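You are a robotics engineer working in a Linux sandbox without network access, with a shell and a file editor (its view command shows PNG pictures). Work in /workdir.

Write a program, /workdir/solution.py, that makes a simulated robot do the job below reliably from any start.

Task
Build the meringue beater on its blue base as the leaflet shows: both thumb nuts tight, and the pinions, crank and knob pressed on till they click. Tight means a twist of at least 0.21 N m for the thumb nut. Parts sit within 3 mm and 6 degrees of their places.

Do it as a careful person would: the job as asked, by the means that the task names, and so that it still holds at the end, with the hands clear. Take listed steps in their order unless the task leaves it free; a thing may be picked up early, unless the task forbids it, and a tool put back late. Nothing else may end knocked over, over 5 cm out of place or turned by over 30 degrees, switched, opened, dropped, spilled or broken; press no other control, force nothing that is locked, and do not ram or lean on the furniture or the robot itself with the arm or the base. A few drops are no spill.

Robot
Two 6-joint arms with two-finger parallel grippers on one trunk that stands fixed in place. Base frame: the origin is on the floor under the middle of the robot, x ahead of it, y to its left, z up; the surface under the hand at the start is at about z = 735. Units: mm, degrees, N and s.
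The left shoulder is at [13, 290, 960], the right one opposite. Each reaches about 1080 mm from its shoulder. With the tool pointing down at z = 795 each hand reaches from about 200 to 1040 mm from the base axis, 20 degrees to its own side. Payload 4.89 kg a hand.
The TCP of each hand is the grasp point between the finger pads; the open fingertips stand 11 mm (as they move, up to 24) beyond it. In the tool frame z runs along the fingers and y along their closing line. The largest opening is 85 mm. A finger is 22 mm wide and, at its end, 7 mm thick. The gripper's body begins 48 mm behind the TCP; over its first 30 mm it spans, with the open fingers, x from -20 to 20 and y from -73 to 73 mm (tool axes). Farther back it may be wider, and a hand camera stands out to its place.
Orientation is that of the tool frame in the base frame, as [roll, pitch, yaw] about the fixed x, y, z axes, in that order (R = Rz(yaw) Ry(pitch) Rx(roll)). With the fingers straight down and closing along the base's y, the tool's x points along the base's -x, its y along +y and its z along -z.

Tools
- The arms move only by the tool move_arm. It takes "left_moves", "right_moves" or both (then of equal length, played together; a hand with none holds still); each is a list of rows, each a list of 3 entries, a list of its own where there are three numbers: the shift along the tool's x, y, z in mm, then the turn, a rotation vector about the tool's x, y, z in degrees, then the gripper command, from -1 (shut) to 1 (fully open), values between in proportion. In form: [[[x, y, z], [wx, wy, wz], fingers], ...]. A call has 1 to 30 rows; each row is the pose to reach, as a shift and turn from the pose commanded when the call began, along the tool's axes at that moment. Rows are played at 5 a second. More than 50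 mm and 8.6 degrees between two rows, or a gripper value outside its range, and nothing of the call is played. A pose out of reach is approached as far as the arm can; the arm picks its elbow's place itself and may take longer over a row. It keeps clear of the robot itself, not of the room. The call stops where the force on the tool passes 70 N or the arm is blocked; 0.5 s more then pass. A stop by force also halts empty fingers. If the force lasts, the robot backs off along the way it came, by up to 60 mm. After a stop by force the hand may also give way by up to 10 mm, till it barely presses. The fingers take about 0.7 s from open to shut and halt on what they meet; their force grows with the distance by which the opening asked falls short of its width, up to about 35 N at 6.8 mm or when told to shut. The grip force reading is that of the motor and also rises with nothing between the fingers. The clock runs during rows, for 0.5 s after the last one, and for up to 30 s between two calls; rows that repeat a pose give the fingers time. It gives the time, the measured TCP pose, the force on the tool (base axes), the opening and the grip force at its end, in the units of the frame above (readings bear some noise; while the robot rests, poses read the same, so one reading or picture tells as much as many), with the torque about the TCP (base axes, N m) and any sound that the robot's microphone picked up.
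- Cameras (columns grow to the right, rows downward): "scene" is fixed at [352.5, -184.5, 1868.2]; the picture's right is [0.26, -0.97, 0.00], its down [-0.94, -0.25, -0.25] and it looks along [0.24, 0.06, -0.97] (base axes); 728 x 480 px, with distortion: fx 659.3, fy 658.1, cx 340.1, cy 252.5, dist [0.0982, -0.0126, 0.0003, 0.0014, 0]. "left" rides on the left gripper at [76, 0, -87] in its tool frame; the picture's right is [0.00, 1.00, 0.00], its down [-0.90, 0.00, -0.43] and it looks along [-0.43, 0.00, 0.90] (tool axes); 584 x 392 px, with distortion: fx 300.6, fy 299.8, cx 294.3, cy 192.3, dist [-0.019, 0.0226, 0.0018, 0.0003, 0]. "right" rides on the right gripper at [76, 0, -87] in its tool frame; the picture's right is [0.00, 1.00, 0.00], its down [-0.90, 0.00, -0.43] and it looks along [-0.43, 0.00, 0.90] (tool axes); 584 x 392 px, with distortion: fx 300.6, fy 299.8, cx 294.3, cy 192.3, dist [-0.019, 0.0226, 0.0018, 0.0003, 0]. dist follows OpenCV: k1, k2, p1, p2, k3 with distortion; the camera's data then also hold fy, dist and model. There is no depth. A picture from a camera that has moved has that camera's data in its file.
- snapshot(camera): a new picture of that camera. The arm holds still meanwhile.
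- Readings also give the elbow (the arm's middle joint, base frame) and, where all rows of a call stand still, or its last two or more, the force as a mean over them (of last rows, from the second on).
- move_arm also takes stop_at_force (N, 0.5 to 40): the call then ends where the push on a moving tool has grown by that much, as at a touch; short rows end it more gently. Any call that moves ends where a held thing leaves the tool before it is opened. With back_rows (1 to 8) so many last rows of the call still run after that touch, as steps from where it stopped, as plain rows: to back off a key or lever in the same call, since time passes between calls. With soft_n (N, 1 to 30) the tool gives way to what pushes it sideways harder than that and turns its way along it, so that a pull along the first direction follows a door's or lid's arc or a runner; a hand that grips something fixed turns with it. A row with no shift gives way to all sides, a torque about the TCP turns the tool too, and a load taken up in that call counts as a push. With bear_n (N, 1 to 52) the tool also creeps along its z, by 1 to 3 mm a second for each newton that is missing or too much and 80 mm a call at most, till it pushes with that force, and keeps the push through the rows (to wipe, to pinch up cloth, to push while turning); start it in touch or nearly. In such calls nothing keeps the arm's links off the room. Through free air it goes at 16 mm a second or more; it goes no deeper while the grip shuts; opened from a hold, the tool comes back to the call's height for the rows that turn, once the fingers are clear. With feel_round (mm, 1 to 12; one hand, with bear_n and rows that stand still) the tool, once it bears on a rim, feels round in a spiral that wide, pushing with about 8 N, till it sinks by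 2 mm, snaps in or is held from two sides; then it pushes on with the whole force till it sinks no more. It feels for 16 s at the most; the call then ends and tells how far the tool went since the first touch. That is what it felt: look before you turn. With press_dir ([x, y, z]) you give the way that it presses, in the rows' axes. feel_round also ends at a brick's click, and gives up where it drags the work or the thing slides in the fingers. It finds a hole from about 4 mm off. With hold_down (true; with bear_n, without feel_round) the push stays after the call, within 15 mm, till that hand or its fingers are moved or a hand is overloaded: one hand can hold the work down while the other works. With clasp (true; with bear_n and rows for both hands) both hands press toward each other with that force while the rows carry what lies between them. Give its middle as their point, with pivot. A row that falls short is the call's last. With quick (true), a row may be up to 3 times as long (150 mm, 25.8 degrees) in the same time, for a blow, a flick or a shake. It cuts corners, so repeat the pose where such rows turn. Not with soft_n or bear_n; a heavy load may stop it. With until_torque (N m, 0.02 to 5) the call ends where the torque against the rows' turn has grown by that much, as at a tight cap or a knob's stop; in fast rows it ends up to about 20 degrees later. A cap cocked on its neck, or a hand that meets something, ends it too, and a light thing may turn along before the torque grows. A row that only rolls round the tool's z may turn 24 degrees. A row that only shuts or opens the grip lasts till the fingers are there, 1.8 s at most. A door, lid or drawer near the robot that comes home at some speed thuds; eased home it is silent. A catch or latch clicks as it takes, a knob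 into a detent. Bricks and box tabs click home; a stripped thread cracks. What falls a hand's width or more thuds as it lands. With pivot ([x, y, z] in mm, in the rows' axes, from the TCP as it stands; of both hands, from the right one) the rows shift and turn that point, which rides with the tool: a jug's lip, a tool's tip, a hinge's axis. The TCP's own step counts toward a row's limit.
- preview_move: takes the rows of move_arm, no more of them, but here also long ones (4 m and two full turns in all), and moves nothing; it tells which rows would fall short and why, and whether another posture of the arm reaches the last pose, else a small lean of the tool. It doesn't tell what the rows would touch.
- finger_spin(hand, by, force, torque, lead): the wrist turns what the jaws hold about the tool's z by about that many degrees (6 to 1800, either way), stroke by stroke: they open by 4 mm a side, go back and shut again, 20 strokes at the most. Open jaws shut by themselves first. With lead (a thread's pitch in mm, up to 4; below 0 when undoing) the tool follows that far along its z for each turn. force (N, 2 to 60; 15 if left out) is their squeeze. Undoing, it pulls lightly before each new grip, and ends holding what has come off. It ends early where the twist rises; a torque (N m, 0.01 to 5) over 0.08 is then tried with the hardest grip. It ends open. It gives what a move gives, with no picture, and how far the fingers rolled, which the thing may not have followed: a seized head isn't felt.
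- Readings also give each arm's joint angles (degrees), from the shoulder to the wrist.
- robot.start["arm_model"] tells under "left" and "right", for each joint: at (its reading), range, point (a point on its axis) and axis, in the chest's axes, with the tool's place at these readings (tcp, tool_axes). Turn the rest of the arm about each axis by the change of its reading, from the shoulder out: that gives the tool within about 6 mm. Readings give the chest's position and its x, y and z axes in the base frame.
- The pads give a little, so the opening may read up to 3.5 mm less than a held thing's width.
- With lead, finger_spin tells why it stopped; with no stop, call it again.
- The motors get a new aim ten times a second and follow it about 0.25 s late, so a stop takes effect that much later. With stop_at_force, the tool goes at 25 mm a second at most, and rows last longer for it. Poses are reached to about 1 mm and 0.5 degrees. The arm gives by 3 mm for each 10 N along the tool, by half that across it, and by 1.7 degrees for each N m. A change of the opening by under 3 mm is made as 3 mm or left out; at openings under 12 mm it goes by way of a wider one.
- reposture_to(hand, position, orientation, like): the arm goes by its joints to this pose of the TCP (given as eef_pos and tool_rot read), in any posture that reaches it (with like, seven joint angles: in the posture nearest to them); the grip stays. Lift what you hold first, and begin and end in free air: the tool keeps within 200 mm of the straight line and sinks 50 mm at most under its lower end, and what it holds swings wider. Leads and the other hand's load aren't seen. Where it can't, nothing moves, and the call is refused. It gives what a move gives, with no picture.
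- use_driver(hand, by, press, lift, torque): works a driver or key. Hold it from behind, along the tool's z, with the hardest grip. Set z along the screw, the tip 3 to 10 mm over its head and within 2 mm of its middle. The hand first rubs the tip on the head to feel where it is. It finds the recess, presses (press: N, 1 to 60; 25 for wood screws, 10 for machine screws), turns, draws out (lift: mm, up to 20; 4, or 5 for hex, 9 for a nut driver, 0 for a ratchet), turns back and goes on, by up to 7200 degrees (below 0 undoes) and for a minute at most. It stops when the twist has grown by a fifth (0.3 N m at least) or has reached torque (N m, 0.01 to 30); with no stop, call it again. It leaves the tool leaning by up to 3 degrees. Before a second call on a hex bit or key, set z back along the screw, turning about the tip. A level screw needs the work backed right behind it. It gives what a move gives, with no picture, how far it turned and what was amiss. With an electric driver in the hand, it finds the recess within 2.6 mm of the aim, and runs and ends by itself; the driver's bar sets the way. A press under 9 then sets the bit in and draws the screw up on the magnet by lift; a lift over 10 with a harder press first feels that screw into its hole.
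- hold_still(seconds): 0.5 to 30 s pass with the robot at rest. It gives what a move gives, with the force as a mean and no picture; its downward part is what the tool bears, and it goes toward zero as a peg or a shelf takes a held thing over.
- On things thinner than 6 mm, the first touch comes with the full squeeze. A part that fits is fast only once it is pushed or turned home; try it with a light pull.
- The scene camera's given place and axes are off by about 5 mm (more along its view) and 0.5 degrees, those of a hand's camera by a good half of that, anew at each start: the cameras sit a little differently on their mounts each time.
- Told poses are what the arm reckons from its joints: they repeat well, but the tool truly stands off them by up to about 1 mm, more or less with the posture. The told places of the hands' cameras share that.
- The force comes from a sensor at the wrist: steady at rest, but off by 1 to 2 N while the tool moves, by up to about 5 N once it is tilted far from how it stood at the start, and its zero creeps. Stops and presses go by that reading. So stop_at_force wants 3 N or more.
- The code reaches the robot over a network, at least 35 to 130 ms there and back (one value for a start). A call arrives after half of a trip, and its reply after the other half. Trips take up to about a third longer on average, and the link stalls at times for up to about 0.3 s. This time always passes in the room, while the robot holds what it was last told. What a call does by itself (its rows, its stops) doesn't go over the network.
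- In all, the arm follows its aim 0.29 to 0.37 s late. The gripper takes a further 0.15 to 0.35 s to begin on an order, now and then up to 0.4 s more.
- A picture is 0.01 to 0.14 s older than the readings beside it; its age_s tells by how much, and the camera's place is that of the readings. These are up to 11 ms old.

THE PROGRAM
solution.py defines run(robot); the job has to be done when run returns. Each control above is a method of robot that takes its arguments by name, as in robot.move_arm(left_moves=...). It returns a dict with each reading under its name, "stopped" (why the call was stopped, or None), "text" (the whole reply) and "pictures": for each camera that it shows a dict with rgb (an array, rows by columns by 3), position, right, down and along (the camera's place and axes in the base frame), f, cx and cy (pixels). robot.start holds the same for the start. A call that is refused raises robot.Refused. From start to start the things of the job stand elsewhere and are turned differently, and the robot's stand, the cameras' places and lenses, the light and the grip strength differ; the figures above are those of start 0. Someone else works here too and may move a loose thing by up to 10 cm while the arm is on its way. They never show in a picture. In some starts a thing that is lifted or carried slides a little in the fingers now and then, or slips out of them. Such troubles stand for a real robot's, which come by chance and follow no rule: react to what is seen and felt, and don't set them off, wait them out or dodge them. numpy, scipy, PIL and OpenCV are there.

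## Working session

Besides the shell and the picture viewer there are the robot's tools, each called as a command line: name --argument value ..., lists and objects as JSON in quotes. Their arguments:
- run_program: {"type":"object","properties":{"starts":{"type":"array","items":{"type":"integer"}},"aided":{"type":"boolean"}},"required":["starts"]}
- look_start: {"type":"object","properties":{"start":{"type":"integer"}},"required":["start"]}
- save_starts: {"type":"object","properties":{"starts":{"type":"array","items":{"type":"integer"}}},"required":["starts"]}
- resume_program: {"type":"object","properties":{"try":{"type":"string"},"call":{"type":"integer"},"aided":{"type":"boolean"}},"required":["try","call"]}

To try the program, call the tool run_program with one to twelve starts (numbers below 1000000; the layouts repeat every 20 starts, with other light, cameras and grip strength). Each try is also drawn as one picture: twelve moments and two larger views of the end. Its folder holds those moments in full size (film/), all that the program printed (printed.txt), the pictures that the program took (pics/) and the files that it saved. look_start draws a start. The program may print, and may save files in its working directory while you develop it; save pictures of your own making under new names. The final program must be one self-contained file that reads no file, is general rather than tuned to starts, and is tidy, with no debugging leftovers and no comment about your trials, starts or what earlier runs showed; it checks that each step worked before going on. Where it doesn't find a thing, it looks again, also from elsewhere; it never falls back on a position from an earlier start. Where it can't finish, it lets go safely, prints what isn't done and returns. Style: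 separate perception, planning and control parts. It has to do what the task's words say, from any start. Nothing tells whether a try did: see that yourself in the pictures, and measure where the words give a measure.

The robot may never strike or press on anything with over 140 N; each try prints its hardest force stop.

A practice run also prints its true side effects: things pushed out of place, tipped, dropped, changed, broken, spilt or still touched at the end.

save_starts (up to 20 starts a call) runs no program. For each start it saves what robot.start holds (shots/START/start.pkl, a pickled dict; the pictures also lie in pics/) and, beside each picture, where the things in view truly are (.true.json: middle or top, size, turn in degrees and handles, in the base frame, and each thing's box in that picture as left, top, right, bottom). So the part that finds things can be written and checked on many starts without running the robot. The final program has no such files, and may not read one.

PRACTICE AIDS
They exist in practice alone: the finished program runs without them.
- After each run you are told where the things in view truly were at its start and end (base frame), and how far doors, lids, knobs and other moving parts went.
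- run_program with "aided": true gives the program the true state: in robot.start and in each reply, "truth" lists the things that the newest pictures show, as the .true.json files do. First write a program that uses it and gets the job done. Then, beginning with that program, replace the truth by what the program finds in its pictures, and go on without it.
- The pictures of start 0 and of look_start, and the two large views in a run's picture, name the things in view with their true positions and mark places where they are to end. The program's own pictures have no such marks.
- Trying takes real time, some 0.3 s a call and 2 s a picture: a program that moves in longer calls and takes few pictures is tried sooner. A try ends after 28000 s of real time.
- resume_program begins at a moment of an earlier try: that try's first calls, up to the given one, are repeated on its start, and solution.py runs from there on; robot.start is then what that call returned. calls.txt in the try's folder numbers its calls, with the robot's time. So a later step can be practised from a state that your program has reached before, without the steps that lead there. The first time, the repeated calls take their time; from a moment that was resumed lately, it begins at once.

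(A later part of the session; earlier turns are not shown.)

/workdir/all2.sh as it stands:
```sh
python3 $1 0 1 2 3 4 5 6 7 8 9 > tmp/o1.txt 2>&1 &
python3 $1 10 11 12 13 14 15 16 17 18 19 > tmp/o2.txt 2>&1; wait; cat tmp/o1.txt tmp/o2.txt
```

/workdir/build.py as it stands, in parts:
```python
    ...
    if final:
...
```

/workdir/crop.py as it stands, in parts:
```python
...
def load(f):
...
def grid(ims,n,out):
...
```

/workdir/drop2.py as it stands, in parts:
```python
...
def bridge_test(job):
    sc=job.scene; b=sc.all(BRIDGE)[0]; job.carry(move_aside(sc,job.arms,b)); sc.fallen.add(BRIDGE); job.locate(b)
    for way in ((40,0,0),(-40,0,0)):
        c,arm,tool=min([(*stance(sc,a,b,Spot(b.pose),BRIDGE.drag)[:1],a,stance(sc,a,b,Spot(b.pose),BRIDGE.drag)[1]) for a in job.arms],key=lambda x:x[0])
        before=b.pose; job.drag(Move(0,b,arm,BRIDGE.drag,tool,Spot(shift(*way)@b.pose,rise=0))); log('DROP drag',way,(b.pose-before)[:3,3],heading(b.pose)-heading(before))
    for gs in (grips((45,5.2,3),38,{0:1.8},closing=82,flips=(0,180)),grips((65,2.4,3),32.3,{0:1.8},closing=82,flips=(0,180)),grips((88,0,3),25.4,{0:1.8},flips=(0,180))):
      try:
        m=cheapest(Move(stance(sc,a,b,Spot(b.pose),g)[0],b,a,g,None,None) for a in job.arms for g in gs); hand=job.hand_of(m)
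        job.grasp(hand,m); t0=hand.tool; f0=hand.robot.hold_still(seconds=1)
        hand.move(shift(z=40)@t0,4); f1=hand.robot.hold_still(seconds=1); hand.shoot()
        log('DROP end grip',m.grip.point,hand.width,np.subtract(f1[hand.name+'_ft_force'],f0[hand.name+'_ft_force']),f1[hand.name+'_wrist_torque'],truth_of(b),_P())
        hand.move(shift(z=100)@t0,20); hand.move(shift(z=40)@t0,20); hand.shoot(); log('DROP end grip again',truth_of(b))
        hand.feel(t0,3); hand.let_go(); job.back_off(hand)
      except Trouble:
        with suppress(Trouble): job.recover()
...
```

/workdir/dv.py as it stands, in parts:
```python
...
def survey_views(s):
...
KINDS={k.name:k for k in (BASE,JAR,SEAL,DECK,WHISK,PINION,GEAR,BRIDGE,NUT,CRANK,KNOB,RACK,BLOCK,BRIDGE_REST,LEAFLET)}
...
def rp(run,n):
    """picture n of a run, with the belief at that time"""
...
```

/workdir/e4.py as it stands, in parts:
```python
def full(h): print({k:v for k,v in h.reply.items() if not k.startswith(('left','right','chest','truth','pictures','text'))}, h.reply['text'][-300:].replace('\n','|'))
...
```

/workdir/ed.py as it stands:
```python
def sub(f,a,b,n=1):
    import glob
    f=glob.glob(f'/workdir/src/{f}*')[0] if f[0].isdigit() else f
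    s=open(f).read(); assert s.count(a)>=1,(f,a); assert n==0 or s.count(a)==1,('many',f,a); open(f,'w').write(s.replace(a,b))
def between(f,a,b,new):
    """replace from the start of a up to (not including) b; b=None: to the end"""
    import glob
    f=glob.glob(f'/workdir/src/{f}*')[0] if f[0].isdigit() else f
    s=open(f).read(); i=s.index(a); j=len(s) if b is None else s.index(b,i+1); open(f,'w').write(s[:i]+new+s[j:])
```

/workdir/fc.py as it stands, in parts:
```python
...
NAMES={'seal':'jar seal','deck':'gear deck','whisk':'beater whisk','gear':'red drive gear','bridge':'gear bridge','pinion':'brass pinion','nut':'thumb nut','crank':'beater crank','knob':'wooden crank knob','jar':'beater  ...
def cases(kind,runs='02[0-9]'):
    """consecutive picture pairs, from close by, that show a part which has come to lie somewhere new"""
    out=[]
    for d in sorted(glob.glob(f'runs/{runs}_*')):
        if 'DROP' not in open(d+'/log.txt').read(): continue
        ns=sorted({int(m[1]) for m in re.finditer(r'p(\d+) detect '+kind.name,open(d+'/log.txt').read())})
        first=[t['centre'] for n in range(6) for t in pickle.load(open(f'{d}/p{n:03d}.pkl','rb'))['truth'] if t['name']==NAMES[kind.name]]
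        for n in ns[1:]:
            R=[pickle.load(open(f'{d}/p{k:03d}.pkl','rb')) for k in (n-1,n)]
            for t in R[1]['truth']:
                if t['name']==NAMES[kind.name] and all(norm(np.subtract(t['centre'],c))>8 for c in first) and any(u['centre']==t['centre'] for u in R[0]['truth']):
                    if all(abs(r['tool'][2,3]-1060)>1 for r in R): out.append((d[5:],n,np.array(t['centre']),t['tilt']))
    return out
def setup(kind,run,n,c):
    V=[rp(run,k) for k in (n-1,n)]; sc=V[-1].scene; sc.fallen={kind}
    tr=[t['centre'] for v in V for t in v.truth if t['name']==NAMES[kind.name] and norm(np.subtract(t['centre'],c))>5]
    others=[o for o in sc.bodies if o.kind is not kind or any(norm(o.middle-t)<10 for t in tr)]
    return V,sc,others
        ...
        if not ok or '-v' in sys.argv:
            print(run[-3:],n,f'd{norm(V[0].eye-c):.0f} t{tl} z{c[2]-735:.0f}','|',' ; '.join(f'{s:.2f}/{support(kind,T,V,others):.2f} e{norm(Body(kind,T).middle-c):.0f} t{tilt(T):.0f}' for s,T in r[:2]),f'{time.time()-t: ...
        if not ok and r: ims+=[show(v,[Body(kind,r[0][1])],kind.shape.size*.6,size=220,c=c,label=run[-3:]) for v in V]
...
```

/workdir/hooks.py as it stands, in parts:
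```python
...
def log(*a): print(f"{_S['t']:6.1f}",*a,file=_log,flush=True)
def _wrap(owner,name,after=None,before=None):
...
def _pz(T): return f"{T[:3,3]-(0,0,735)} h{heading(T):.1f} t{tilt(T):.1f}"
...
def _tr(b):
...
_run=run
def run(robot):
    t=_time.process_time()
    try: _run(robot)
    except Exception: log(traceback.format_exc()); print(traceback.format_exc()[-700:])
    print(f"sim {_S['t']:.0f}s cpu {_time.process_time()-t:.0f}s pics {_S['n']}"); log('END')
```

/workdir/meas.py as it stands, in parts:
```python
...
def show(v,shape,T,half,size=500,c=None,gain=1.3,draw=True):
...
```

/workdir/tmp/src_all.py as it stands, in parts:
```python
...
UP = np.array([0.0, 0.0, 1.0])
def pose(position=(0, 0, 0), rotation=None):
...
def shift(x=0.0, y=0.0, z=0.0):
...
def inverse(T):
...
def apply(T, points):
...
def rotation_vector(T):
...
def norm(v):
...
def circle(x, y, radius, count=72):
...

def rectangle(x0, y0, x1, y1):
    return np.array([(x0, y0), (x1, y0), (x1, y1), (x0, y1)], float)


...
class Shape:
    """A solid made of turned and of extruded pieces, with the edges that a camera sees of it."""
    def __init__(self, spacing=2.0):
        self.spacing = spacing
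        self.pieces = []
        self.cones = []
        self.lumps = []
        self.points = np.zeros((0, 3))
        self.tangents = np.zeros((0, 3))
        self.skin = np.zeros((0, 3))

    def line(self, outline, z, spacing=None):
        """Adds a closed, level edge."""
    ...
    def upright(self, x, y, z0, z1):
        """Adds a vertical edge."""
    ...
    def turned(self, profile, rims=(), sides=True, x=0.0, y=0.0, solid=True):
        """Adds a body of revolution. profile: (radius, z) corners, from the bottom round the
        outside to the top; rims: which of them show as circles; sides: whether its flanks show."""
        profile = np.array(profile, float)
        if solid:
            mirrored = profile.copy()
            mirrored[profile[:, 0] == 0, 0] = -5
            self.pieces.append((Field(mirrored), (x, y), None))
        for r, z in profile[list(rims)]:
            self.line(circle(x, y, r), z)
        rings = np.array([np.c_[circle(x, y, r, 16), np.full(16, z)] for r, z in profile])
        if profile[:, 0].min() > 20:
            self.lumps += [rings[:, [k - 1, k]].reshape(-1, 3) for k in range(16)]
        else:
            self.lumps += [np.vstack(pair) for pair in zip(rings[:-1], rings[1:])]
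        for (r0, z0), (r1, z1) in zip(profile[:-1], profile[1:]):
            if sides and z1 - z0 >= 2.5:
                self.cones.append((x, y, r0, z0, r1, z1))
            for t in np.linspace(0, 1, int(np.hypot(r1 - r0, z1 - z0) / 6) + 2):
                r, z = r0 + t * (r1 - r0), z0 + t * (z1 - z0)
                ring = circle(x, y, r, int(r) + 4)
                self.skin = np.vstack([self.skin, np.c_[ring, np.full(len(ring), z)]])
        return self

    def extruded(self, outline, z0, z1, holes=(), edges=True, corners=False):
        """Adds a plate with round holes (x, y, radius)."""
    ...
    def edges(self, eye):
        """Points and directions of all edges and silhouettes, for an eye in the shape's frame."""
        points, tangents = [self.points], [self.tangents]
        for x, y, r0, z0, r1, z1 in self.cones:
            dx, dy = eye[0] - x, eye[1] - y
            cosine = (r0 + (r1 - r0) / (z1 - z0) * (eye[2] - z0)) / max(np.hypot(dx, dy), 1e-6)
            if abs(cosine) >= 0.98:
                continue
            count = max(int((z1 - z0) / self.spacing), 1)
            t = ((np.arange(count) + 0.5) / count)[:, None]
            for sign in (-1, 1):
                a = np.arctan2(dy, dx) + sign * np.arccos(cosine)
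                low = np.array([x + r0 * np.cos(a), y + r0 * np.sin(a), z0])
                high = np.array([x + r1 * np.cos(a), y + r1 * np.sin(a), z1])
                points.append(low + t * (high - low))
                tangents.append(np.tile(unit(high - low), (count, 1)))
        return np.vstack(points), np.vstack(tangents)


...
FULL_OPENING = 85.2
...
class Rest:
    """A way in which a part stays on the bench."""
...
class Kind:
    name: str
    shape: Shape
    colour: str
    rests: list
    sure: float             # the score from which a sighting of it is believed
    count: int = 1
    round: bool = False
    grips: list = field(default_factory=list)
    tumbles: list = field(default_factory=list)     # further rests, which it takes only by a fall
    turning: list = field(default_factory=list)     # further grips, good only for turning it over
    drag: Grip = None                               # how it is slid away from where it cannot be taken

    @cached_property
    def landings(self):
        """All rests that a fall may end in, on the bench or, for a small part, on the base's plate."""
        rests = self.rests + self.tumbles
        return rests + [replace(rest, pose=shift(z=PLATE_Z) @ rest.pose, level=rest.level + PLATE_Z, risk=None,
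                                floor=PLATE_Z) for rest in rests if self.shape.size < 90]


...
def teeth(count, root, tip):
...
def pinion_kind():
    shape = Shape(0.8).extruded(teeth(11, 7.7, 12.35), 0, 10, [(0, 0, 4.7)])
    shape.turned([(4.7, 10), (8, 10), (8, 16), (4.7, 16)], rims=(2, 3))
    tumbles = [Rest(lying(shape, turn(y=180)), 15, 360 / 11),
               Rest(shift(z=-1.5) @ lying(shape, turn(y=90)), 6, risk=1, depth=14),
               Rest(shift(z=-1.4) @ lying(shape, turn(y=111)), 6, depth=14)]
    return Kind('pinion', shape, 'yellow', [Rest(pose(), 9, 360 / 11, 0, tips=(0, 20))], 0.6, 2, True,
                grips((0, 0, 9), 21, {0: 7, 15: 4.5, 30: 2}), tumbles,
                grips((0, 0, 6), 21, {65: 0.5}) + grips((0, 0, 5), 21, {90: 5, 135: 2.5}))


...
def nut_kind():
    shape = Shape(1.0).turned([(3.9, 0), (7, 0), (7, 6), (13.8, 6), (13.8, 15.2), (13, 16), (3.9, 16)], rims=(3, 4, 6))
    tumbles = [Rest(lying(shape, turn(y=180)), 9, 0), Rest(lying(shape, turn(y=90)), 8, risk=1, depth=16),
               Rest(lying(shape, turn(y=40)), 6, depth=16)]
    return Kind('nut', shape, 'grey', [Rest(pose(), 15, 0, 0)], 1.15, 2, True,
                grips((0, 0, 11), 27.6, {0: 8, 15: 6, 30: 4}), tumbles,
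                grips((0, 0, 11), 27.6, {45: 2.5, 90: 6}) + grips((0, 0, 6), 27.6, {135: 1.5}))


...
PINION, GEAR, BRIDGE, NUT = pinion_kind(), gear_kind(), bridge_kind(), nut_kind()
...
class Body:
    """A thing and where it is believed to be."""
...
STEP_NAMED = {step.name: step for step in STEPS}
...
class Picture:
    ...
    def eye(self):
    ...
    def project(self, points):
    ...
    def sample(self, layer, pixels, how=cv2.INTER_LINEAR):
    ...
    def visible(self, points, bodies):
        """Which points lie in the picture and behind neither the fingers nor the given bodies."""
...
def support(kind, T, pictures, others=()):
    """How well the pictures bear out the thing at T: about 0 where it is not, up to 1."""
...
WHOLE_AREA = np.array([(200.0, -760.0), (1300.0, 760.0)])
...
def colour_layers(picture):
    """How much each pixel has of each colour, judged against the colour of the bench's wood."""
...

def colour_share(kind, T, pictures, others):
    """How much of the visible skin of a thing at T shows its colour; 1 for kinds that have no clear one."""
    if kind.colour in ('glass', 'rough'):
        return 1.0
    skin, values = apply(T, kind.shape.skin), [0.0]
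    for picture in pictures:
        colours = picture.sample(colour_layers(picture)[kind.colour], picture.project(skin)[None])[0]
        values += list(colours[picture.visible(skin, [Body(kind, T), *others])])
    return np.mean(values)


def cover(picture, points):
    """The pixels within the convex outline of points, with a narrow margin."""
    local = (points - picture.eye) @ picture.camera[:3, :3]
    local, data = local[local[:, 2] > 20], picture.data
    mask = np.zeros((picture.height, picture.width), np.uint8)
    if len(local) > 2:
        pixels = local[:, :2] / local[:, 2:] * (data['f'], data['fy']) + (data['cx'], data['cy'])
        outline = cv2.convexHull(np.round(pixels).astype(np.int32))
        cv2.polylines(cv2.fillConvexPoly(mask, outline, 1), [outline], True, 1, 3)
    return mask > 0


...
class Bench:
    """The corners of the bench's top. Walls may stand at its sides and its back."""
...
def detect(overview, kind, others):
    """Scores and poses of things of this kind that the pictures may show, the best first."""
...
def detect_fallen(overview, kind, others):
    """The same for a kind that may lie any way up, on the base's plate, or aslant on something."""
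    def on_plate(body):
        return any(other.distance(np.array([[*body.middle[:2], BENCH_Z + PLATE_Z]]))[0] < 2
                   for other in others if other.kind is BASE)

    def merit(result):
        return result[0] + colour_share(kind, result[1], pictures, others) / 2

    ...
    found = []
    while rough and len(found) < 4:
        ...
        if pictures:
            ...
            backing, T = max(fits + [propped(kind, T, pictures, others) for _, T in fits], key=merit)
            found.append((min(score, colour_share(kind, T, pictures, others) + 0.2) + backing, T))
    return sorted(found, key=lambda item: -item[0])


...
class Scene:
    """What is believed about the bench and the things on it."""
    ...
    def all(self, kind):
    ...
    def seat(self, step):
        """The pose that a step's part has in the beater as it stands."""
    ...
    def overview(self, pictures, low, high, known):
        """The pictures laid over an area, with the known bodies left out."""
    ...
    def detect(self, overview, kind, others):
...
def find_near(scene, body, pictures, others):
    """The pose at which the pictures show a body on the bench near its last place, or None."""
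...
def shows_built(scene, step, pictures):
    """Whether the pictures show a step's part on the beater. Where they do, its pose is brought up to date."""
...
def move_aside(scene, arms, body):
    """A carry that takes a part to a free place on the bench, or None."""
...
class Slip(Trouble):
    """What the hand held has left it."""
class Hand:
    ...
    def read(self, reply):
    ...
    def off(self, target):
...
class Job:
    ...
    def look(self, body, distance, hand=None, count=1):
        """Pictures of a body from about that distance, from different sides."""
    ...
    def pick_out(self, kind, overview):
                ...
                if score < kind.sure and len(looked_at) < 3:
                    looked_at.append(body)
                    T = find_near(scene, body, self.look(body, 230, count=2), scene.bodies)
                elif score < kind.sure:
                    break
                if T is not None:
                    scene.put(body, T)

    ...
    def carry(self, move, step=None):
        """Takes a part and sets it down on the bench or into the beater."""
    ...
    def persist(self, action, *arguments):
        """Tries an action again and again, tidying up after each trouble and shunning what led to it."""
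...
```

View /workdir/tmp/f_pinion.png

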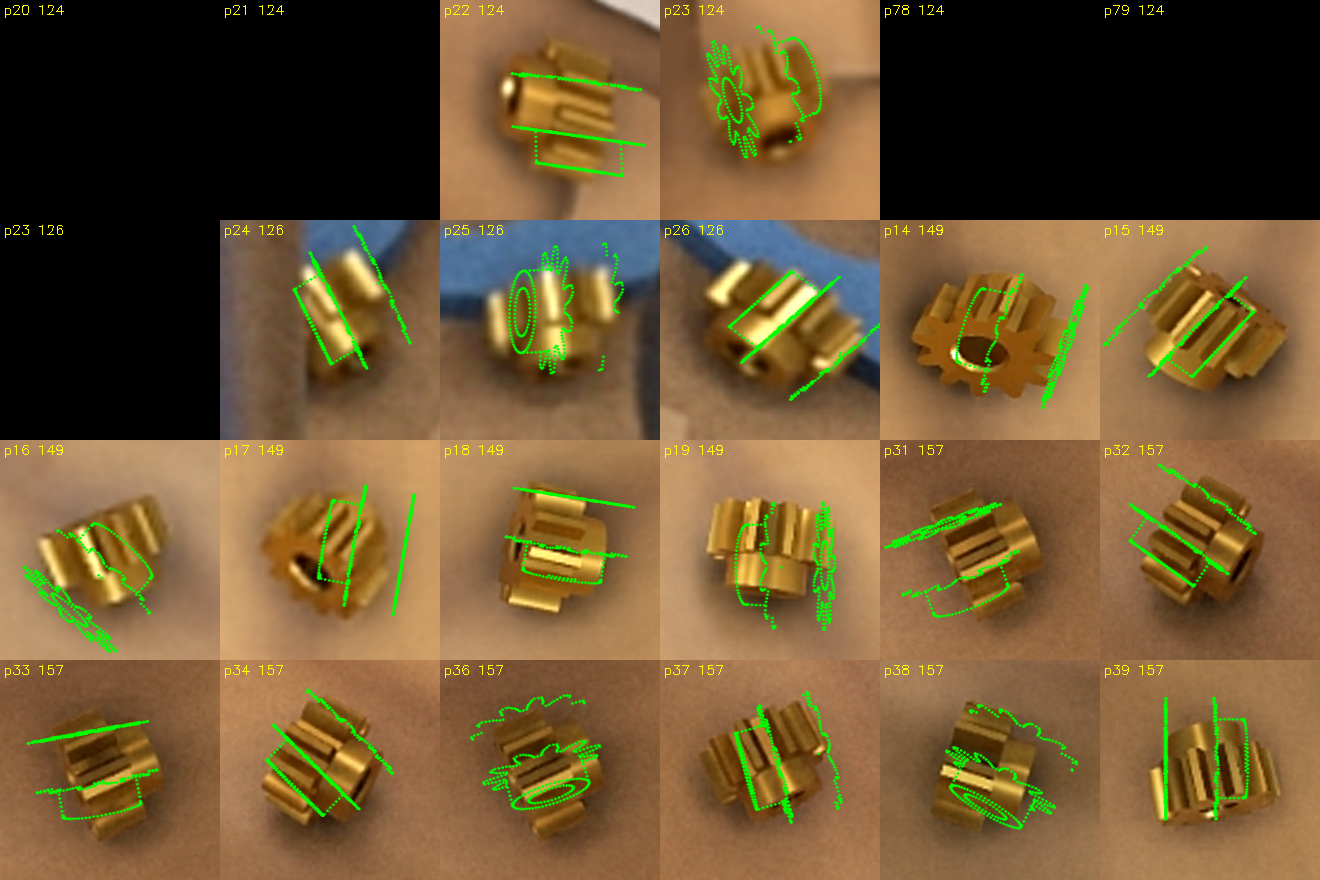

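```bash
cd /workdir && cp -r src tmp/src_ctx8a && python3 - <<'EOF'
from ed import *
sub('20',"""    shape = Shape(0.8).extruded(teeth(11, 7.7, 12.35), 0, 10, [(0, 0, 4.7)])
""","""    outline = teeth(11, 7.7, 12.35)
    shape = Shape(0.8).extruded(outline, 0, 10, [(0, 0, 4.7)])
    for x, y in outline[norm(outline) > 12]:
        shape.upright(x, y, 0, 10)
""")
sub('20',"""    drag: Grip = None  ""","""    marks: dict = field(default_factory=dict)       # points whose colours tell which way up it lies
    drag: Grip = None  """)
sub('20',"""    return Kind('nut', shape, 'grey', [Rest(pose(), 15, 0, 0)], 1.15, 2, True,""","""    marks = {'yellow': rings((5.5, 0), (7, 3)), 'grey': rings((5.5, 16), (6.5, 16), (10.5, 6), (13.8, 11))}
    return Kind('nut', shape, 'grey', [Rest(pose(), 15, 0, 0)], 1.15, 2, True,""")
sub('20',"27.6, {135: 1.5}))","27.6, {135: 1.5}), marks)")
sub('10',"""def rectangle(""","""def rings(*corners):
    \"\"\"Points on level circles about the z axis, given as (radius, z).\"\"\"
    return np.array([(x, y, z) for radius, z in corners for x, y in circle(0, 0, radius, 16)])


def rectangle(""")
sub('10',"""        rings = np.array([np.c_[circle(x, y, r, 16), np.full(16, z)] for r, z in profile])
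        if profile[:, 0].min() > 20:
            self.lumps += [rings[:, [k - 1, k]].reshape(-1, 3) for k in range(16)]
        else:
            self.lumps += [np.vstack(pair) for pair in zip(rings[:-1], rings[1:])]""","""        hoops = rings(*profile).reshape(-1, 16, 3) + (x, y, 0)
        if profile[:, 0].min() > 20:
            self.lumps += [hoops[:, [k - 1, k]].reshape(-1, 3) for k in range(16)]
        else:
            self.lumps += [np.vstack(pair) for pair in zip(hoops[:-1], hoops[1:])]""")
between('35','def colour_share','def cover','''def colours_at(pictures, colour, points, bodies):
    """How much of a colour the pictures show at those of the points that they see."""
    return np.concatenate([picture.sample(colour_layers(picture)[colour], picture.project(points)[None])[0]
                           [picture.visible(points, bodies)] for picture in pictures])


def colour_share(kind, T, pictures, others):
    """How much of the visible skin of a thing at T shows its colour; 1 for kinds that have no clear one."""
    if kind.colour in ('glass', 'rough'):
        return 1.0
    return np.mean([0, *colours_at(pictures, kind.colour, apply(T, kind.shape.skin), [Body(kind, T), *others])])


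def likeness(kind, T, pictures, others):
    """The same, but by the colour that shows least where a kind has marks of several."""
    found = [colours_at(pictures, colour, apply(T, points), [Body(kind, T), *others])
             for colour, points in kind.marks.items()]
    return min([values.mean() for values in found if len(values) > 5] or [colour_share(kind, T, pictures, others)])


''')
sub('35',"return result[0] + colour_share(kind, result[1], pictures, others) / 2","return result[0] + likeness(kind, result[1], pictures, others) / 2")
sub('35',"found.append((min(score, colour_share(kind, T, pictures, others) + 0.2) + backing, T))","found.append((min(score + 0.2 * bool(kind.marks), likeness(kind, T, pictures, others) + 0.2) + backing, T))")
sub('fc.py',"if all(abs(r['tool'][2,3]-1060)>1 for r in R): out","if all(abs(r['tool'][2,3]-1060)>1 and norm((r['tool']@r['mount'])[:3,3]-t['centre'])<320 for r in R): out")
sub('fc.py',"""    tr=[t['centre'] for v in V for t in v.truth if t['name']==NAMES[kind.name] and norm(np.subtract(t['centre'],c))>5]
    others=[o for o in sc.bodies if o.kind is not kind or any(norm(o.middle-t)<10 for t in tr)]""","""    tr={tuple(t['centre']) for v in V for t in v.truth if t['name']==NAMES[kind.name] and norm(np.subtract(t['centre'],c))>5}
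    others=[o for o in sc.bodies if o.kind is not kind]+[Body(kind,shift(*(np.array(t)-kind.shape.middle))) for t in tr]""")
sub('fc.py',"f'{s:.2f}/{support(kind,T,V,others):.2f} e","f'{s:.2f}/{support(kind,T,V,others):.2f}/{likeness(kind,T,V,others):.2f} e")
EOF
python3 fc.py pinion -v > tmp/o1.txt 2>&1 & python3 fc.py nut -v > tmp/o2.txt 2>&1; wait; cat tmp/o1.txt tmp/o2.txt
```

```text
124 21 d163 t90 z11 | 0.30/0.22/0.03 e178 t111 ; 0.29/0.20/0.05 e181 t111 16s
124 25 d141 t90 z11 | 1.14/0.34/0.61 e1 t90 6s
124 30 d313 t90 z11 |  0s
132 87 d144 t180 z8 | 1.18/0.30/0.69 e1 t180 6s
149 15 d163 t110 z10 | 1.28/0.40/0.68 e0 t111 6s
149 17 d301 t110 z10 | 1.11/0.32/0.59 e2 t111 5s
149 19 d154 t110 z10 | 1.24/0.42/0.68 e1 t111 5s
149 21 d151 t110 z10 | 1.28/0.43/0.72 e1 t111 5s
149 31 d181 t110 z10 | 1.25/0.37/0.68 e1 t111 6s
157 32 d147 t90 z11 | 1.20/0.38/0.67 e0 t90 7s
157 34 d149 t90 z11 | 1.15/0.33/0.67 e0 t90 7s
157 37 d148 t90 z11 | 1.15/0.33/0.68 e0 t90 5s
157 39 d146 t90 z11 | 1.21/0.37/0.72 e1 t90 8s
pinion bad 2 of 13
124 35 d262 t90 z14 | 0.50/0.19/0.53 e160 t40 ; 0.48/0.20/0.29 e144 t40 4s
124 39 d210 t90 z14 | 1.09/0.63/0.29 e5 t40 1s
124 42 d164 t90 z14 | 0.35/-0.01/0.30 e82 t90 1s
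124 42 d225 t180 z16 | 0.90/0.68/0.02 e42 t180 ; 0.40/0.19/0.02 e114 t90 3s
126 102 d272 t38 z26 | 1.44/0.52/0.76 e1 t40 ; 0.40/0.20/0.00 e142 t90 3s
129 75 d247 t180 z8 | 0.88/0.17/0.51 e131 t40 ; 0.49/0.29/0.00 e146 t40 2s
129 78 d257 t180 z8 | 1.09/0.30/0.81 e140 t90 ; 0.27/0.06/0.01 e155 t0 2s
132 27 d165 t180 z8 | 1.44/0.78/0.54 e1 t180 ; 0.55/0.23/0.37 e136 t4 2s
132 29 d297 t180 z8 | 1.41/0.79/0.45 e1 t180 ; 1.13/0.35/0.94 e135 t40 2s
132 31 d150 t180 z8 | 1.37/0.70/0.53 e0 t180 ; 0.79/0.16/0.43 e115 t40 3s
132 33 d204 t180 z8 | 1.27/0.38/0.69 e1 t180 ; 0.48/0.28/0.00 e146 t90 2s
132 36 d206 t180 z8 | 1.25/0.40/0.68 e1 t180 ; 0.50/0.30/0.00 e146 t90 2s
132 89 d149 t180 z8 | 1.36/0.71/0.49 e1 t180 ; 1.32/0.42/0.74 e147 t0 2s
132 92 d151 t180 z8 | 1.25/0.47/0.72 e115 t40 ; 1.04/0.20/0.94 e143 t40 4s
132 94 d297 t180 z8 | 1.31/0.53/0.75 e114 t40 ; 1.03/0.21/0.96 e134 t40 5s
132 96 d150 t180 z8 | 1.40/0.77/0.43 e1 t180 ; 1.10/0.34/0.70 e111 t0 4s
132 98 d160 t180 z8 | 1.38/0.75/0.38 e1 t180 ; 1.22/0.47/0.83 e116 t40 3s
132 101 d159 t180 z8 | 1.40/0.75/0.44 e1 t180 ; 1.21/0.46/0.77 e115 t40 3s
132 105 d166 t180 z8 | 0.94/0.34/0.74 e61 t54 ; 0.85/0.21/0.82 e66 t40 2s
143 34 d155 t180 z8 | 1.35/0.67/0.60 e0 t180 ; 0.45/0.25/0.00 e70 t90 4s
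143 36 d294 t180 z8 | 1.46/0.78/0.55 e0 t180 ; 0.63/0.16/0.27 e63 t40 5s
143 38 d148 t180 z8 | 1.38/0.70/0.53 e1 t180 2s
143 54 d147 t180 z8 | 1.37/0.68/0.50 e1 t180 2s
143 57 d232 t180 z23 | 1.44/0.82/0.62 e0 t180 ; 0.52/0.20/0.14 e58 t40 5s
143 59 d270 t180 z23 | 1.31/0.78/0.53 e1 t180 ; 0.56/0.43/0.00 e37 t100 5s
149 51 d154 t90 z14 | 1.10/0.31/0.59 e7 t0 ; 0.50/0.05/0.25 e115 t0 3s
149 53 d301 t90 z14 | 1.19/0.48/0.52 e7 t0 ; 0.77/0.27/0.59 e136 t40 4s
149 61 d231 t90 z14 | 1.19/0.47/0.51 e7 t0 ; 1.11/0.34/0.87 e123 t90 3s
157 45 d294 t180 z8 |  0s
nut bad 13 of 29
```

```bash
cd /workdir && cat > x1.py <<'EOF'
from fc import *
ims=[]
for run,n,c,tl in cases(NUT):
    if (run[-3:],n) in (('124',39),('149',51),('149',53),('132',92),('132',94),('129',78)):
        V,sc,others=setup(NUT,run,n,c); r=sc.detect(sc.overview(V,c[:2]-130,c[:2]+130,others),NUT,others); b=Body(NUT,r[0][1])
        for v in V:
            ims.append(show(v,[b],30,size=200,c=b.middle,label=run[-3:]))
        L=colour_layers(v); w=copy(v); w.data=dict(v.data,rgb=(np.dstack([L['yellow'],L['yellow']*.8,L['grey']])*200).astype(np.uint8)); ims.append(show(w,[],30,size=200,c=b.middle))
grid(ims,6)
EOF
python3 x1.py
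```

```text
(no output)
```

View /workdir/tmp/a.png

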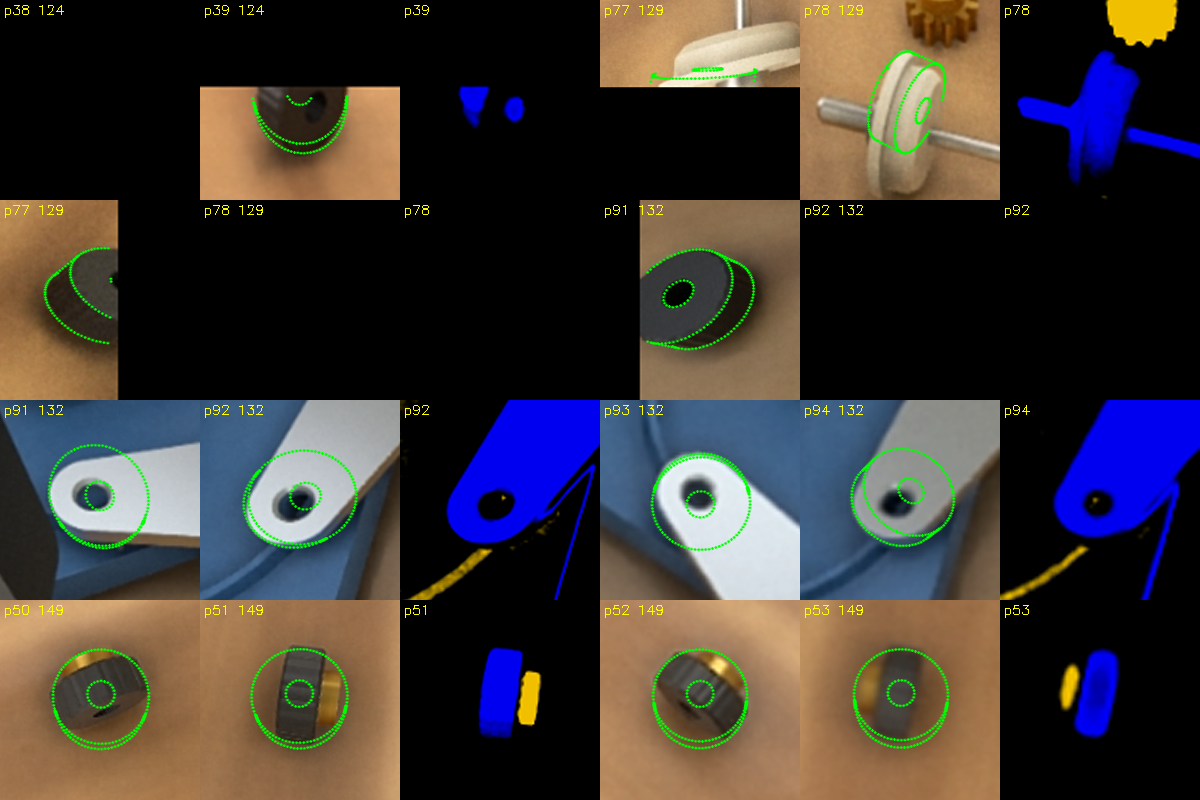

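```bash
cd /workdir && python3 - <<'EOF'
from ed import *
sub('20',"marks = {'yellow': rings((5.5, 0), (7, 3)), 'grey': rings((5.5, 16), (6.5, 16), (10.5, 6), (13.8, 11))}","marks = {'yellow': rings((5.5, 0.7), (6.3, 3)), 'grey': rings((6, 15.3), (11, 15.3), (10.5, 6.7), (13.1, 11))}")
sub('20',"# points whose colours tell which way up it lies","# points just under its skin whose colours tell which way up it is")
sub('60',"""                    looked_at.append(body)
                    T = find_near(scene, body, self.look(body, 230, count=2), scene.bodies)
""","""                    looked_at.append(body)
                    T = None
                    with suppress(Trouble):
                        T = find_near(scene, body, self.look(body, 230, count=2), scene.bodies)
""")
EOF
python3 fc.py nut -v 2>&1 | cut -c1-60 | grep -v -E " e1[0-9][0-9] "; cat s2.py flt.sh
```

```text
124 39 d210 t90 z14 | 1.09/0.63/0.35 e5 t40 1s
124 42 d225 t180 z16 | 0.88/0.68/0.00 e42 t180 ; 0.40/0.19/0
126 102 d272 t38 z26 | 1.44/0.52/0.93 e1 t40 ; 0.50/0.20/0.1
132 27 d165 t180 z8 | 1.44/0.78/0.78 e1 t180 ; 0.55/0.23/0.4
132 29 d297 t180 z8 | 1.41/0.79/0.60 e1 t180 ; 1.13/0.35/0.9
132 31 d150 t180 z8 | 1.37/0.70/0.70 e0 t180 ; 0.73/0.16/0.3
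132 33 d204 t180 z8 | 1.27/0.38/0.76 e1 t180 ; 0.76/0.26/0.4
132 36 d206 t180 z8 | 1.25/0.40/0.78 e1 t180 ; 0.64/0.25/0.3
132 89 d149 t180 z8 | 1.36/0.71/0.65 e1 t180 ; 1.32/0.42/0.8
132 96 d150 t180 z8 | 1.41/0.77/0.55 e1 t180 ; 1.10/0.34/0.8
132 98 d160 t180 z8 | 1.41/0.75/0.73 e1 t180 ; 1.22/0.47/0.8
132 101 d159 t180 z8 | 1.43/0.75/0.75 e1 t180 ; 1.21/0.46/0.
132 105 d166 t180 z8 | 0.94/0.34/0.74 e61 t54 ; 0.85/0.21/0.
143 34 d155 t180 z8 | 1.35/0.67/0.76 e0 t180 ; 0.62/0.25/0.2
143 36 d294 t180 z8 | 1.46/0.78/0.75 e0 t180 ; 0.55/0.23/0.1
143 38 d148 t180 z8 | 1.38/0.70/0.70 e1 t180 2s
143 54 d147 t180 z8 | 1.37/0.68/0.66 e1 t180 2s
143 57 d232 t180 z23 | 1.44/0.82/0.87 e0 t180 ; 0.53/0.33/0.
143 59 d270 t180 z23 | 1.31/0.78/0.77 e1 t180 ; 0.56/0.43/0.
149 51 d154 t90 z14 | 1.24/0.43/0.85 e0 t90 ; 0.53/0.05/0.29
149 53 d301 t90 z14 | 1.13/0.48/0.45 e7 t0 ; 0.76/0.26/0.90 
149 61 d231 t90 z14 | 1.21/0.45/0.89 e1 t90 ; 1.11/0.34/0.66
157 45 d294 t180 z8 |  0s
nut bad 11 of 29
from dv import *
import sys
from lay import things
NAMES={'base':'beater base','jar':'beater jar','seal':'jar seal','deck':'gear deck','whisk':'beater whisk','gear':'red drive gear','bridge':'gear bridge','pinion':'brass pinion','nut':'thumb nut','crank':'beater crank','knob':'wooden crank knob','rack':'whisk rack','leaflet':'leaflet','block':'gear block','bridge rest':'bridge rest'}
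for s in map(int,sys.argv[1:]):
    V=survey_views(s); t=time.time()
    tr=things(s)+[x for v in V for x in v.truth or []]
    bench=find_bench(Overview(V,*WHOLE_AREA)); O=Overview(V,bench.low,bench.high); B=[]; out=''
    for kind in (LEAFLET,BASE,DECK,RACK,SEAL,GEAR,BRIDGE,JAR,NUT,PINION,WHISK,CRANK,BLOCK,KNOB):
        F=detect(O,kind,B); n=0; out+=f' {kind.name[:4]}:'
        for _,T in F:
            b=Body(kind,T)
            if overlaps(b,B): continue
            sc,sup=_,0
            e=min([norm(b.middle[:2]-x['centre'][:2]) for x in tr if x['name']==NAMES[kind.name]] or [-1])
            if n<kind.count:
                B.append(b); out+=f'{sc*100:.0f}/{sup*100:.0f}'+(f'!{e:.0f}' if abs(e)>3 else '')+','
                O.hide(b)
                if kind is LEAFLET: O.confine(bench)
                if kind is BRIDGE: B.append(Body(BRIDGE_REST,T@shift(z=-16))); O.hide(B[-1])
            elif n==kind.count or e<12: out+=f'({sc*100:.0f}/{sup*100:.0f}'+'*'*int(0<=e<12)+')'
            n+=1
    print(s,f'{time.time()-t:.0f}s',out,flush=True)
    pickle.dump((bench.low,bench.high,[(b.kind.name,b.pose) for b in B]),open(f'tmp/scene{s}.pkl','wb'))
sed -E 's/ (base|deck|seal|gear|jar|pini|brid|rack|bloc|nut):[^ !]* / /g;s/ (base|deck|seal|gear|jar|pini|brid|rack|bloc|nut):[^ !]* / /g;s/ (base|deck|seal|gear|jar|pini|brid|rack|bloc|nut):[^ !]* / /g;s/ (base|deck|seal|gear|jar|pini|brid|rack|bloc|nut):[^ !]* / /g'
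```

```bash
cd /workdir && cat > x2.py <<'EOF'
from dv import *
import sys
out=''
for s in map(int,sys.argv[1:]):
    V=survey_views(s); lo,hi,B=pickle.load(open(f'tmp/scene{s}.pkl','rb')); sc=Scene(); sc.bench=Bench(lo,hi)
    sc.bodies=[Body(KINDS[n],T) for n,T in B if n not in('pinion','whisk','crank','block','knob')]
    F=detect(sc.overview(V,*WHOLE_AREA,sc.bodies),PINION,sc.bodies); tr=[x['centre'] for v in V for x in v.truth if 'pinion' in x['name']]
    out+=f' | {s}: '+' '.join(f"{a:.2f}e{min(norm(Body(PINION,T).middle-t) for t in tr):.0f}" for a,T in F[:3])
print(out)
EOF
sh all2.sh x2.py
cat > x3.py <<'EOF'
from dv import *
import re
for d in sorted(glob.glob('runs/019_*')):
    out=''
    for m in re.finditer(r'p(\d+) seated (\w+ pinion) (\w+) (\[.*?\]) tilt (\S+) .* sup (\S+)',open(d+'/log.txt').read()):
        v=rp(d[5:],int(m[1])); st=STEP_NAMED[m[2]]; sc=v.scene; r=shows_built(sc,st,[v]); b=sc.built[st.name]
        old=np.array(m[4][1:-1].split(),float)
        out+=f" | {int(r)} d{norm((b.pose-sc.seat(st))[:3,3]-old):.1f} {m[6]}>{support(PINION,b.pose,[v],sc.others(b)):.2f}"
    print(d[-3:],out)
EOF
python3 x3.py
```

```text
 | 0: 1.00e1 0.91e2 | 1: 1.07e3 1.01e2 | 2: 1.02e1 0.98e1 | 3: 0.91e1 0.86e0 | 4: 0.96e1 0.54e1 0.04e253 | 5: 1.03e1 1.02e1 | 6: 0.91e1 0.89e0 | 7: 0.98e1 0.96e2 | 8: 1.01e1 0.95e1 | 9: 1.03e1 0.83e0
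 | 10: 1.09e1 1.00e1 | 11: 0.93e1 0.89e1 | 12: 1.05e1 1.04e1 | 13: 0.93e0 0.91e1 | 14: 1.04e1 1.00e1 | 15: 1.05e2 0.86e2 | 16: 1.03e0 0.99e0 | 17: 1.00e1 0.84e2 | 18: 1.02e2 0.98e0 | 19: 1.00e1 0.97e2
104  | 1 d0.6 0.36>0.39 | 1 d0.1 0.40>0.37 | 1 d0.3 0.38>0.35 | 1 d0.6 0.39>0.35
105  | 1 d0.3 0.36>0.38 | 1 d0.3 0.39>0.32 | 1 d0.2 0.46>0.42 | 1 d0.3 0.38>0.34
106  | 1 d0.1 0.31>0.32 | 1 d0.1 0.31>0.24 | 1 d0.1 0.37>0.35 | 1 d0.2 0.31>0.27
107  | 1 d0.3 0.38>0.36 | 1 d0.6 0.38>0.27 | 1 d0.4 0.32>0.40 | 1 d0.2 0.35>0.36 | 1 d0.1 0.39>0.29 | 1 d1.4 0.30>0.37
109  | 1 d0.3 0.36>0.38 | 1 d0.1 0.34>0.38 | 1 d0.5 0.38>0.35 | 1 d1.0 0.36>0.39
110  | 1 d0.3 0.42>0.36 | 1 d0.3 0.41>0.31 | 1 d0.6 0.36>0.44 | 1 d0.2 0.37>0.30
112  | 1 d0.1 0.40>0.33 | 1 d0.4 0.36>0.27 | 1 d0.5 0.34>0.33 | 1 d0.8 0.40>0.33 | 1 d0.5 0.36>0.26
114  | 1 d0.2 0.36>0.34 | 1 d0.2 0.37>0.24 | 1 d0.3 0.39>0.29 | 1 d0.5 0.40>0.27 | 1 d1.5 0.29>0.35
```

```bash
cd /workdir && python3 - <<'EOF'
from ed import *
sub('20',"""    for x, y in outline[norm(outline) > 12]:
        shape.upright(x, y, 0, 10)
""","""    shape.ribs = np.array([(x, y, z) for x, y in outline[norm(outline) > 12] for z in np.arange(0.4, 10, 0.8)])
""")
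sub('10',"""        self.skin = np.zeros((0, 3))
""","""        self.skin = np.zeros((0, 3))
        self.ribs = np.zeros((0, 3))    # points of short, vertical edges that show only from the side
""")
sub('10',"""        points, tangents = [self.points], [self.tangents]
""","""        points, tangents = [self.points], [self.tangents]
        if abs(eye[2]) < norm(eye[:2]):
            points.append(self.ribs)
            tangents.append(np.tile(UP, (len(self.ribs), 1)))
""")
EOF
python3 fc.py pinion -v > tmp/o1.txt 2>&1 & (python3 fc.py crank -a; python3 fc.py seal -a; python3 fc.py knob -a;python3 fc.py gear -a; python3 fc.py deck -a; python3 fc.py bridge -a ) > tmp/o2.txt 2>&1; wait; cut -c1-60 tmp/o1.txt; cut -c1-90 tmp/o2.txt
```

```text
124 21 d163 t90 z11 | 0.24/0.15/0.06 e172 t111 ; 0.24/0.16/0
124 25 d141 t90 z11 | 1.14/0.34/0.61 e1 t90 7s
124 30 d313 t90 z11 |  0s
132 87 d144 t180 z8 | 1.17/0.29/0.68 e1 t180 5s
149 15 d163 t110 z10 | 1.27/0.39/0.68 e0 t111 6s
149 17 d301 t110 z10 | 1.09/0.32/0.57 e1 t111 6s
149 19 d154 t110 z10 | 1.24/0.42/0.68 e1 t111 5s
149 21 d151 t110 z10 | 1.28/0.44/0.72 e1 t111 5s
149 31 d181 t110 z10 | 1.24/0.36/0.68 e1 t111 7s
157 32 d147 t90 z11 | 1.19/0.38/0.67 e0 t90 8s
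157 34 d149 t90 z11 | 1.17/0.35/0.67 e0 t90 7s
157 37 d148 t90 z11 | 1.15/0.32/0.68 e0 t90 5s
157 39 d146 t90 z11 | 1.22/0.38/0.71 e0 t90 8s
pinion bad 2 of 13
132 110 d205 t92 z12 | 1.17/0.57/0.94 e125 t90 ; 0.70/0.23/0.77 e24 t57 4s
crank bad 1 of 6
126 72 d152 t90 z69 | 0.52/0.21/0.41 e98 t180 ; 0.39/0.35/0.60 e69 t7 2s
126 74 d259 t90 z69 | 0.34/0.28/0.46 e77 t0 ; 0.16/0.13/0.06 e112 t2 3s
seal bad 2 of 26
126 56 d302 t80 z11 | 0.81/0.29/1.00 e9 t82 ; 0.43/0.30/1.00 e104 t22 1s
knob bad 1 of 5
gear bad 0 of 8
132 73 d257 t159 z27 | 0.37/0.08/0.71 e14 t5 3s
132 75 d313 t159 z27 | 0.60/0.31/0.86 e17 t10 2s
deck bad 2 of 8
126 14 d230 t8 z6 | 1.75/0.90/0.79 e3 t0 2s
129 10 d222 t90 z40 | 0.02/0.03/0.12 e102 t0 ; 0.02/-0.08/0.07 e112 t0 2s
129 12 d277 t90 z40 | 0.30/0.29/0.06 e64 t0 ; 0.02/-0.08/0.05 e146 t0 3s
132 10 d234 t0 z19 | 0.60/0.34/0.72 e18 t24 3s
132 77 d232 t0 z19 | 0.71/0.44/0.58 e12 t14 3s
bridge bad 5 of 12
```

```bash
cd /workdir; cat > drop3.py <<'EOF'
import random
_start=int(os.getcwd().split('start')[-1]); _rng=random.Random(_start)
CHANCE={'jar':0,'base':0,'deck':0.3,'whisk':0.15,'seal':0.6,'bridge':0.7,'crank':0.25}
_play=Hand.play; _count={}
def play(h,poses,**k):
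    if h.load and not k and len(poses)>10 and h.off(poses[-1])>100 and _count.get(h.load.kind,0)<2 and _rng.random()<CHANCE.get(h.load.kind.name,0.45):
        n=_rng.randint(4,min(len(poses)-4,15)); body=h.load; _count[body.kind]=_count.get(body.kind,0)+1
        steps=[inverse(h.tool)@T for T in poses[:n+2]]; g=float(np.clip(2*(h.width+25)/FULL_OPENING-1,-1,1))
        h.read(h.robot.move_arm(**{f'{h.name}_moves':[[s[:3,3].tolist(),rotation_vector(s).tolist(),-1 if i<n else g] for i,s in enumerate(steps)]}))
        h.read(h.robot.move_arm(**{f'{h.name}_moves':[[[0,0,0],[0,0,0],g]]*2+[[[0,0,0],[0,0,0],-1]]*3}))
        log('DROP injected',body.kind.name,body.middle); raise Slip(f'DROP {body.kind.name}')
    return _play(h,poses,**k)
Hand.play=play
_wrap(Job,'locate',lambda r,c,j,b,*a: b.kind in j.scene.fallen and log('  located',b.kind.name,_pz(b.pose),_tr(b)))
_wrap(Job,'drag',before=lambda j,m: log('DRAG',(m.spot.pose-m.body.pose)[:3,3]))
EOF
python3 - <<'EOF'
from ed import *
between('drop2.py','def run(robot)',None,'''_full=run
def run(robot):
    if _start!=160: return _full(robot)
    CHANCE['bridge']=0
    job=Job(robot); job.persist(job.take_stock); sc=job.scene
    try:
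        job.persist(lambda: job.carry(move_aside(sc,job.arms,sc.all(BRIDGE)[0]))); bridge_test(job)
    except Exception: log(traceback.format_exc())
''')
sub('drop2.py',"job.carry(move_aside(sc,job.arms,b)); sc.fallen","sc.fallen")
EOF
python3 build.py hooks.py drop3.py drop2.py
```

```text
2506 lines
```

run_program --starts '[160,163]' --aided true

```text
start 160: the program ran to its end; ended at 311 s after 138 calls; force stops 0; side effects: none; picture: runs/022_start160/film.png
truly, at the start (base frame, mm): beater base middle [681.0, -56.0, 829.0], turned -89.0 degrees; beater jar middle [477.0, 150.0, 791.0], turned 88.0 degrees; jar seal middle [720.0, 151.0, 741.0], turned -96.0 degrees; gear deck middle [731.0, -306.0, 752.0], turned -93.0 degrees; beater whisk middle [577.0, 204.0, 752.0], turned -123.0 degrees; beater whisk middle [784.0, 182.0, 805.0], turned -165.0 degrees; red drive gear middle [525.0, -447.0, 763.0], turned 151.0 degrees; gear bridge middle [615.0, -304.0, 754.0], turned -90.0 degrees; brass pinion middle [578.0, 68.0, 743.0], turned 165.0 degrees; brass pinion middle [565.0, -131.0, 743.0], turned 48.0 degrees; thumb nut middle [572.0, 160.0, 743.0], turned -10.0 degrees; thumb nut middle [521.0, -8.0, 743.0], turned 145.0 degrees; beater crank middle [410.0, -201.0, 744.0], turned 50.0 degrees; wooden crank knob middle [816.0, 394.0, 746.0], turned -92.0 degrees; leaflet middle [922.0, -40.0, 868.0], turned -90.0 degrees; whisk rack middle [685.0, 305.0, 800.0], turned -90.0 degrees
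truly, at the end (base frame, mm): beater base middle [681.0, -56.0, 829.0], turned -89.0 degrees; beater jar middle [477.0, 150.0, 791.0], turned 88.0 degrees; jar seal middle [720.0, 151.0, 741.0], turned -96.0 degrees; gear deck middle [731.0, -306.0, 752.0], turned -93.0 degrees; beater whisk middle [577.0, 204.0, 752.0], turned -123.0 degrees; beater whisk middle [784.0, 182.0, 805.0], turned -165.0 degrees; red drive gear middle [525.0, -447.0, 763.0], turned 151.0 degrees; gear bridge middle [381.0, -46.0, 738.0], turned -177.0 degrees; brass pinion middle [578.0, 68.0, 743.0], turned 165.0 degrees; brass pinion middle [565.0, -131.0, 743.0], turned 48.0 degrees; thumb nut middle [572.0, 160.0, 743.0], turned -10.0 degrees; thumb nut middle [521.0, -8.0, 743.0], turned 145.0 degrees; beater crank middle [410.0, -201.0, 744.0], turned 50.0 degrees; wooden crank knob middle [816.0, 394.0, 746.0], turned -92.0 degrees; gear block middle [537.0, -225.0, 744.0], turned -90.0 degrees; bridge rest middle [609.0, -304.0, 743.0], turned -90.0 degrees

start 163: the program ran to its end; ended at 442 s after 220 calls; force stops 0; side effects: none; picture: runs/022_start163/film.png
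truly, at the start (base frame, mm): beater base middle [679.0, -57.0, 829.0], turned -90.0 degrees; beater jar middle [547.0, 396.0, 791.0], turned 25.0 degrees; jar seal middle [693.0, 143.0, 741.0], turned -105.0 degrees; gear deck middle [739.0, -307.0, 752.0], turned -95.0 degrees; beater whisk middle [771.0, 184.0, 805.0], turned -127.0 degrees; beater whisk middle [785.0, 18.0, 805.0], turned 3.0 degrees; red drive gear middle [451.0, -176.0, 763.0], turned 151.0 degrees; gear bridge middle [631.0, -290.0, 754.0], turned -90.0 degrees; brass pinion middle [451.0, -100.0, 743.0], turned 104.0 degrees; brass pinion middle [499.0, 189.0, 743.0], turned -110.0 degrees; thumb nut middle [555.0, -360.0, 743.0], turned 159.0 degrees; thumb nut middle [543.0, -21.0, 743.0], turned 30.0 degrees; beater crank middle [453.0, -278.0, 744.0], turned 41.0 degrees; wooden crank knob middle [328.0, 49.0, 746.0], turned 116.0 degrees; bridge rest middle [625.0, -290.0, 743.0], turned -90.0 degrees; gear block middle [537.0, -225.0, 744.0], turned -90.0 degrees
truly, at the end (base frame, mm): beater base middle [679.0, -57.0, 829.0], turned -90.0 degrees; beater jar middle [679.0, -58.0, 806.0], turned -41.0 degrees; jar seal middle [686.0, 22.0, 800.0], turned -174.0 degrees; gear deck middle [739.0, -307.0, 752.0], turned -95.0 degrees; beater whisk middle [771.0, 184.0, 805.0], turned -127.0 degrees; beater whisk middle [785.0, 18.0, 805.0], turned 3.0 degrees; red drive gear middle [451.0, -176.0, 763.0], turned 151.0 degrees; gear bridge middle [631.0, -290.0, 754.0], turned -90.0 degrees; brass pinion middle [451.0, -100.0, 743.0], turned 104.0 degrees; brass pinion middle [499.0, 189.0, 743.0], turned -110.0 degrees; thumb nut middle [555.0, -360.0, 743.0], turned 159.0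 degrees; thumb nut middle [543.0, -21.0, 743.0], turned 30.0 degrees; beater crank middle [453.0, -278.0, 744.0], turned 41.0 degrees; wooden crank knob middle [328.0, 49.0, 746.0], turned 116.0 degrees
Trouble: DROP seal.
Trouble: DROP seal.
Trouble: the seal is not where it was.
Trouble: the seal cannot be found or taken.
Trouble: the seal cannot be found or taken.
Trouble: the seal cannot be found or taken.
Trouble: the seal cannot be found or taken.
Trouble: the seal cannot be found or taken.
Trouble: the seal cannot be found or taken.
Trouble: the seal cannot be found or taken.
Gave up: the seal cannot be found or taken.
Not done: seal, deck, left whisk, right whisk, left pinion, right pinion, drive gear, bridge, left thumb nut, right thumb nut, crank, knob.
sim 442s cpu 91s pics 70
```

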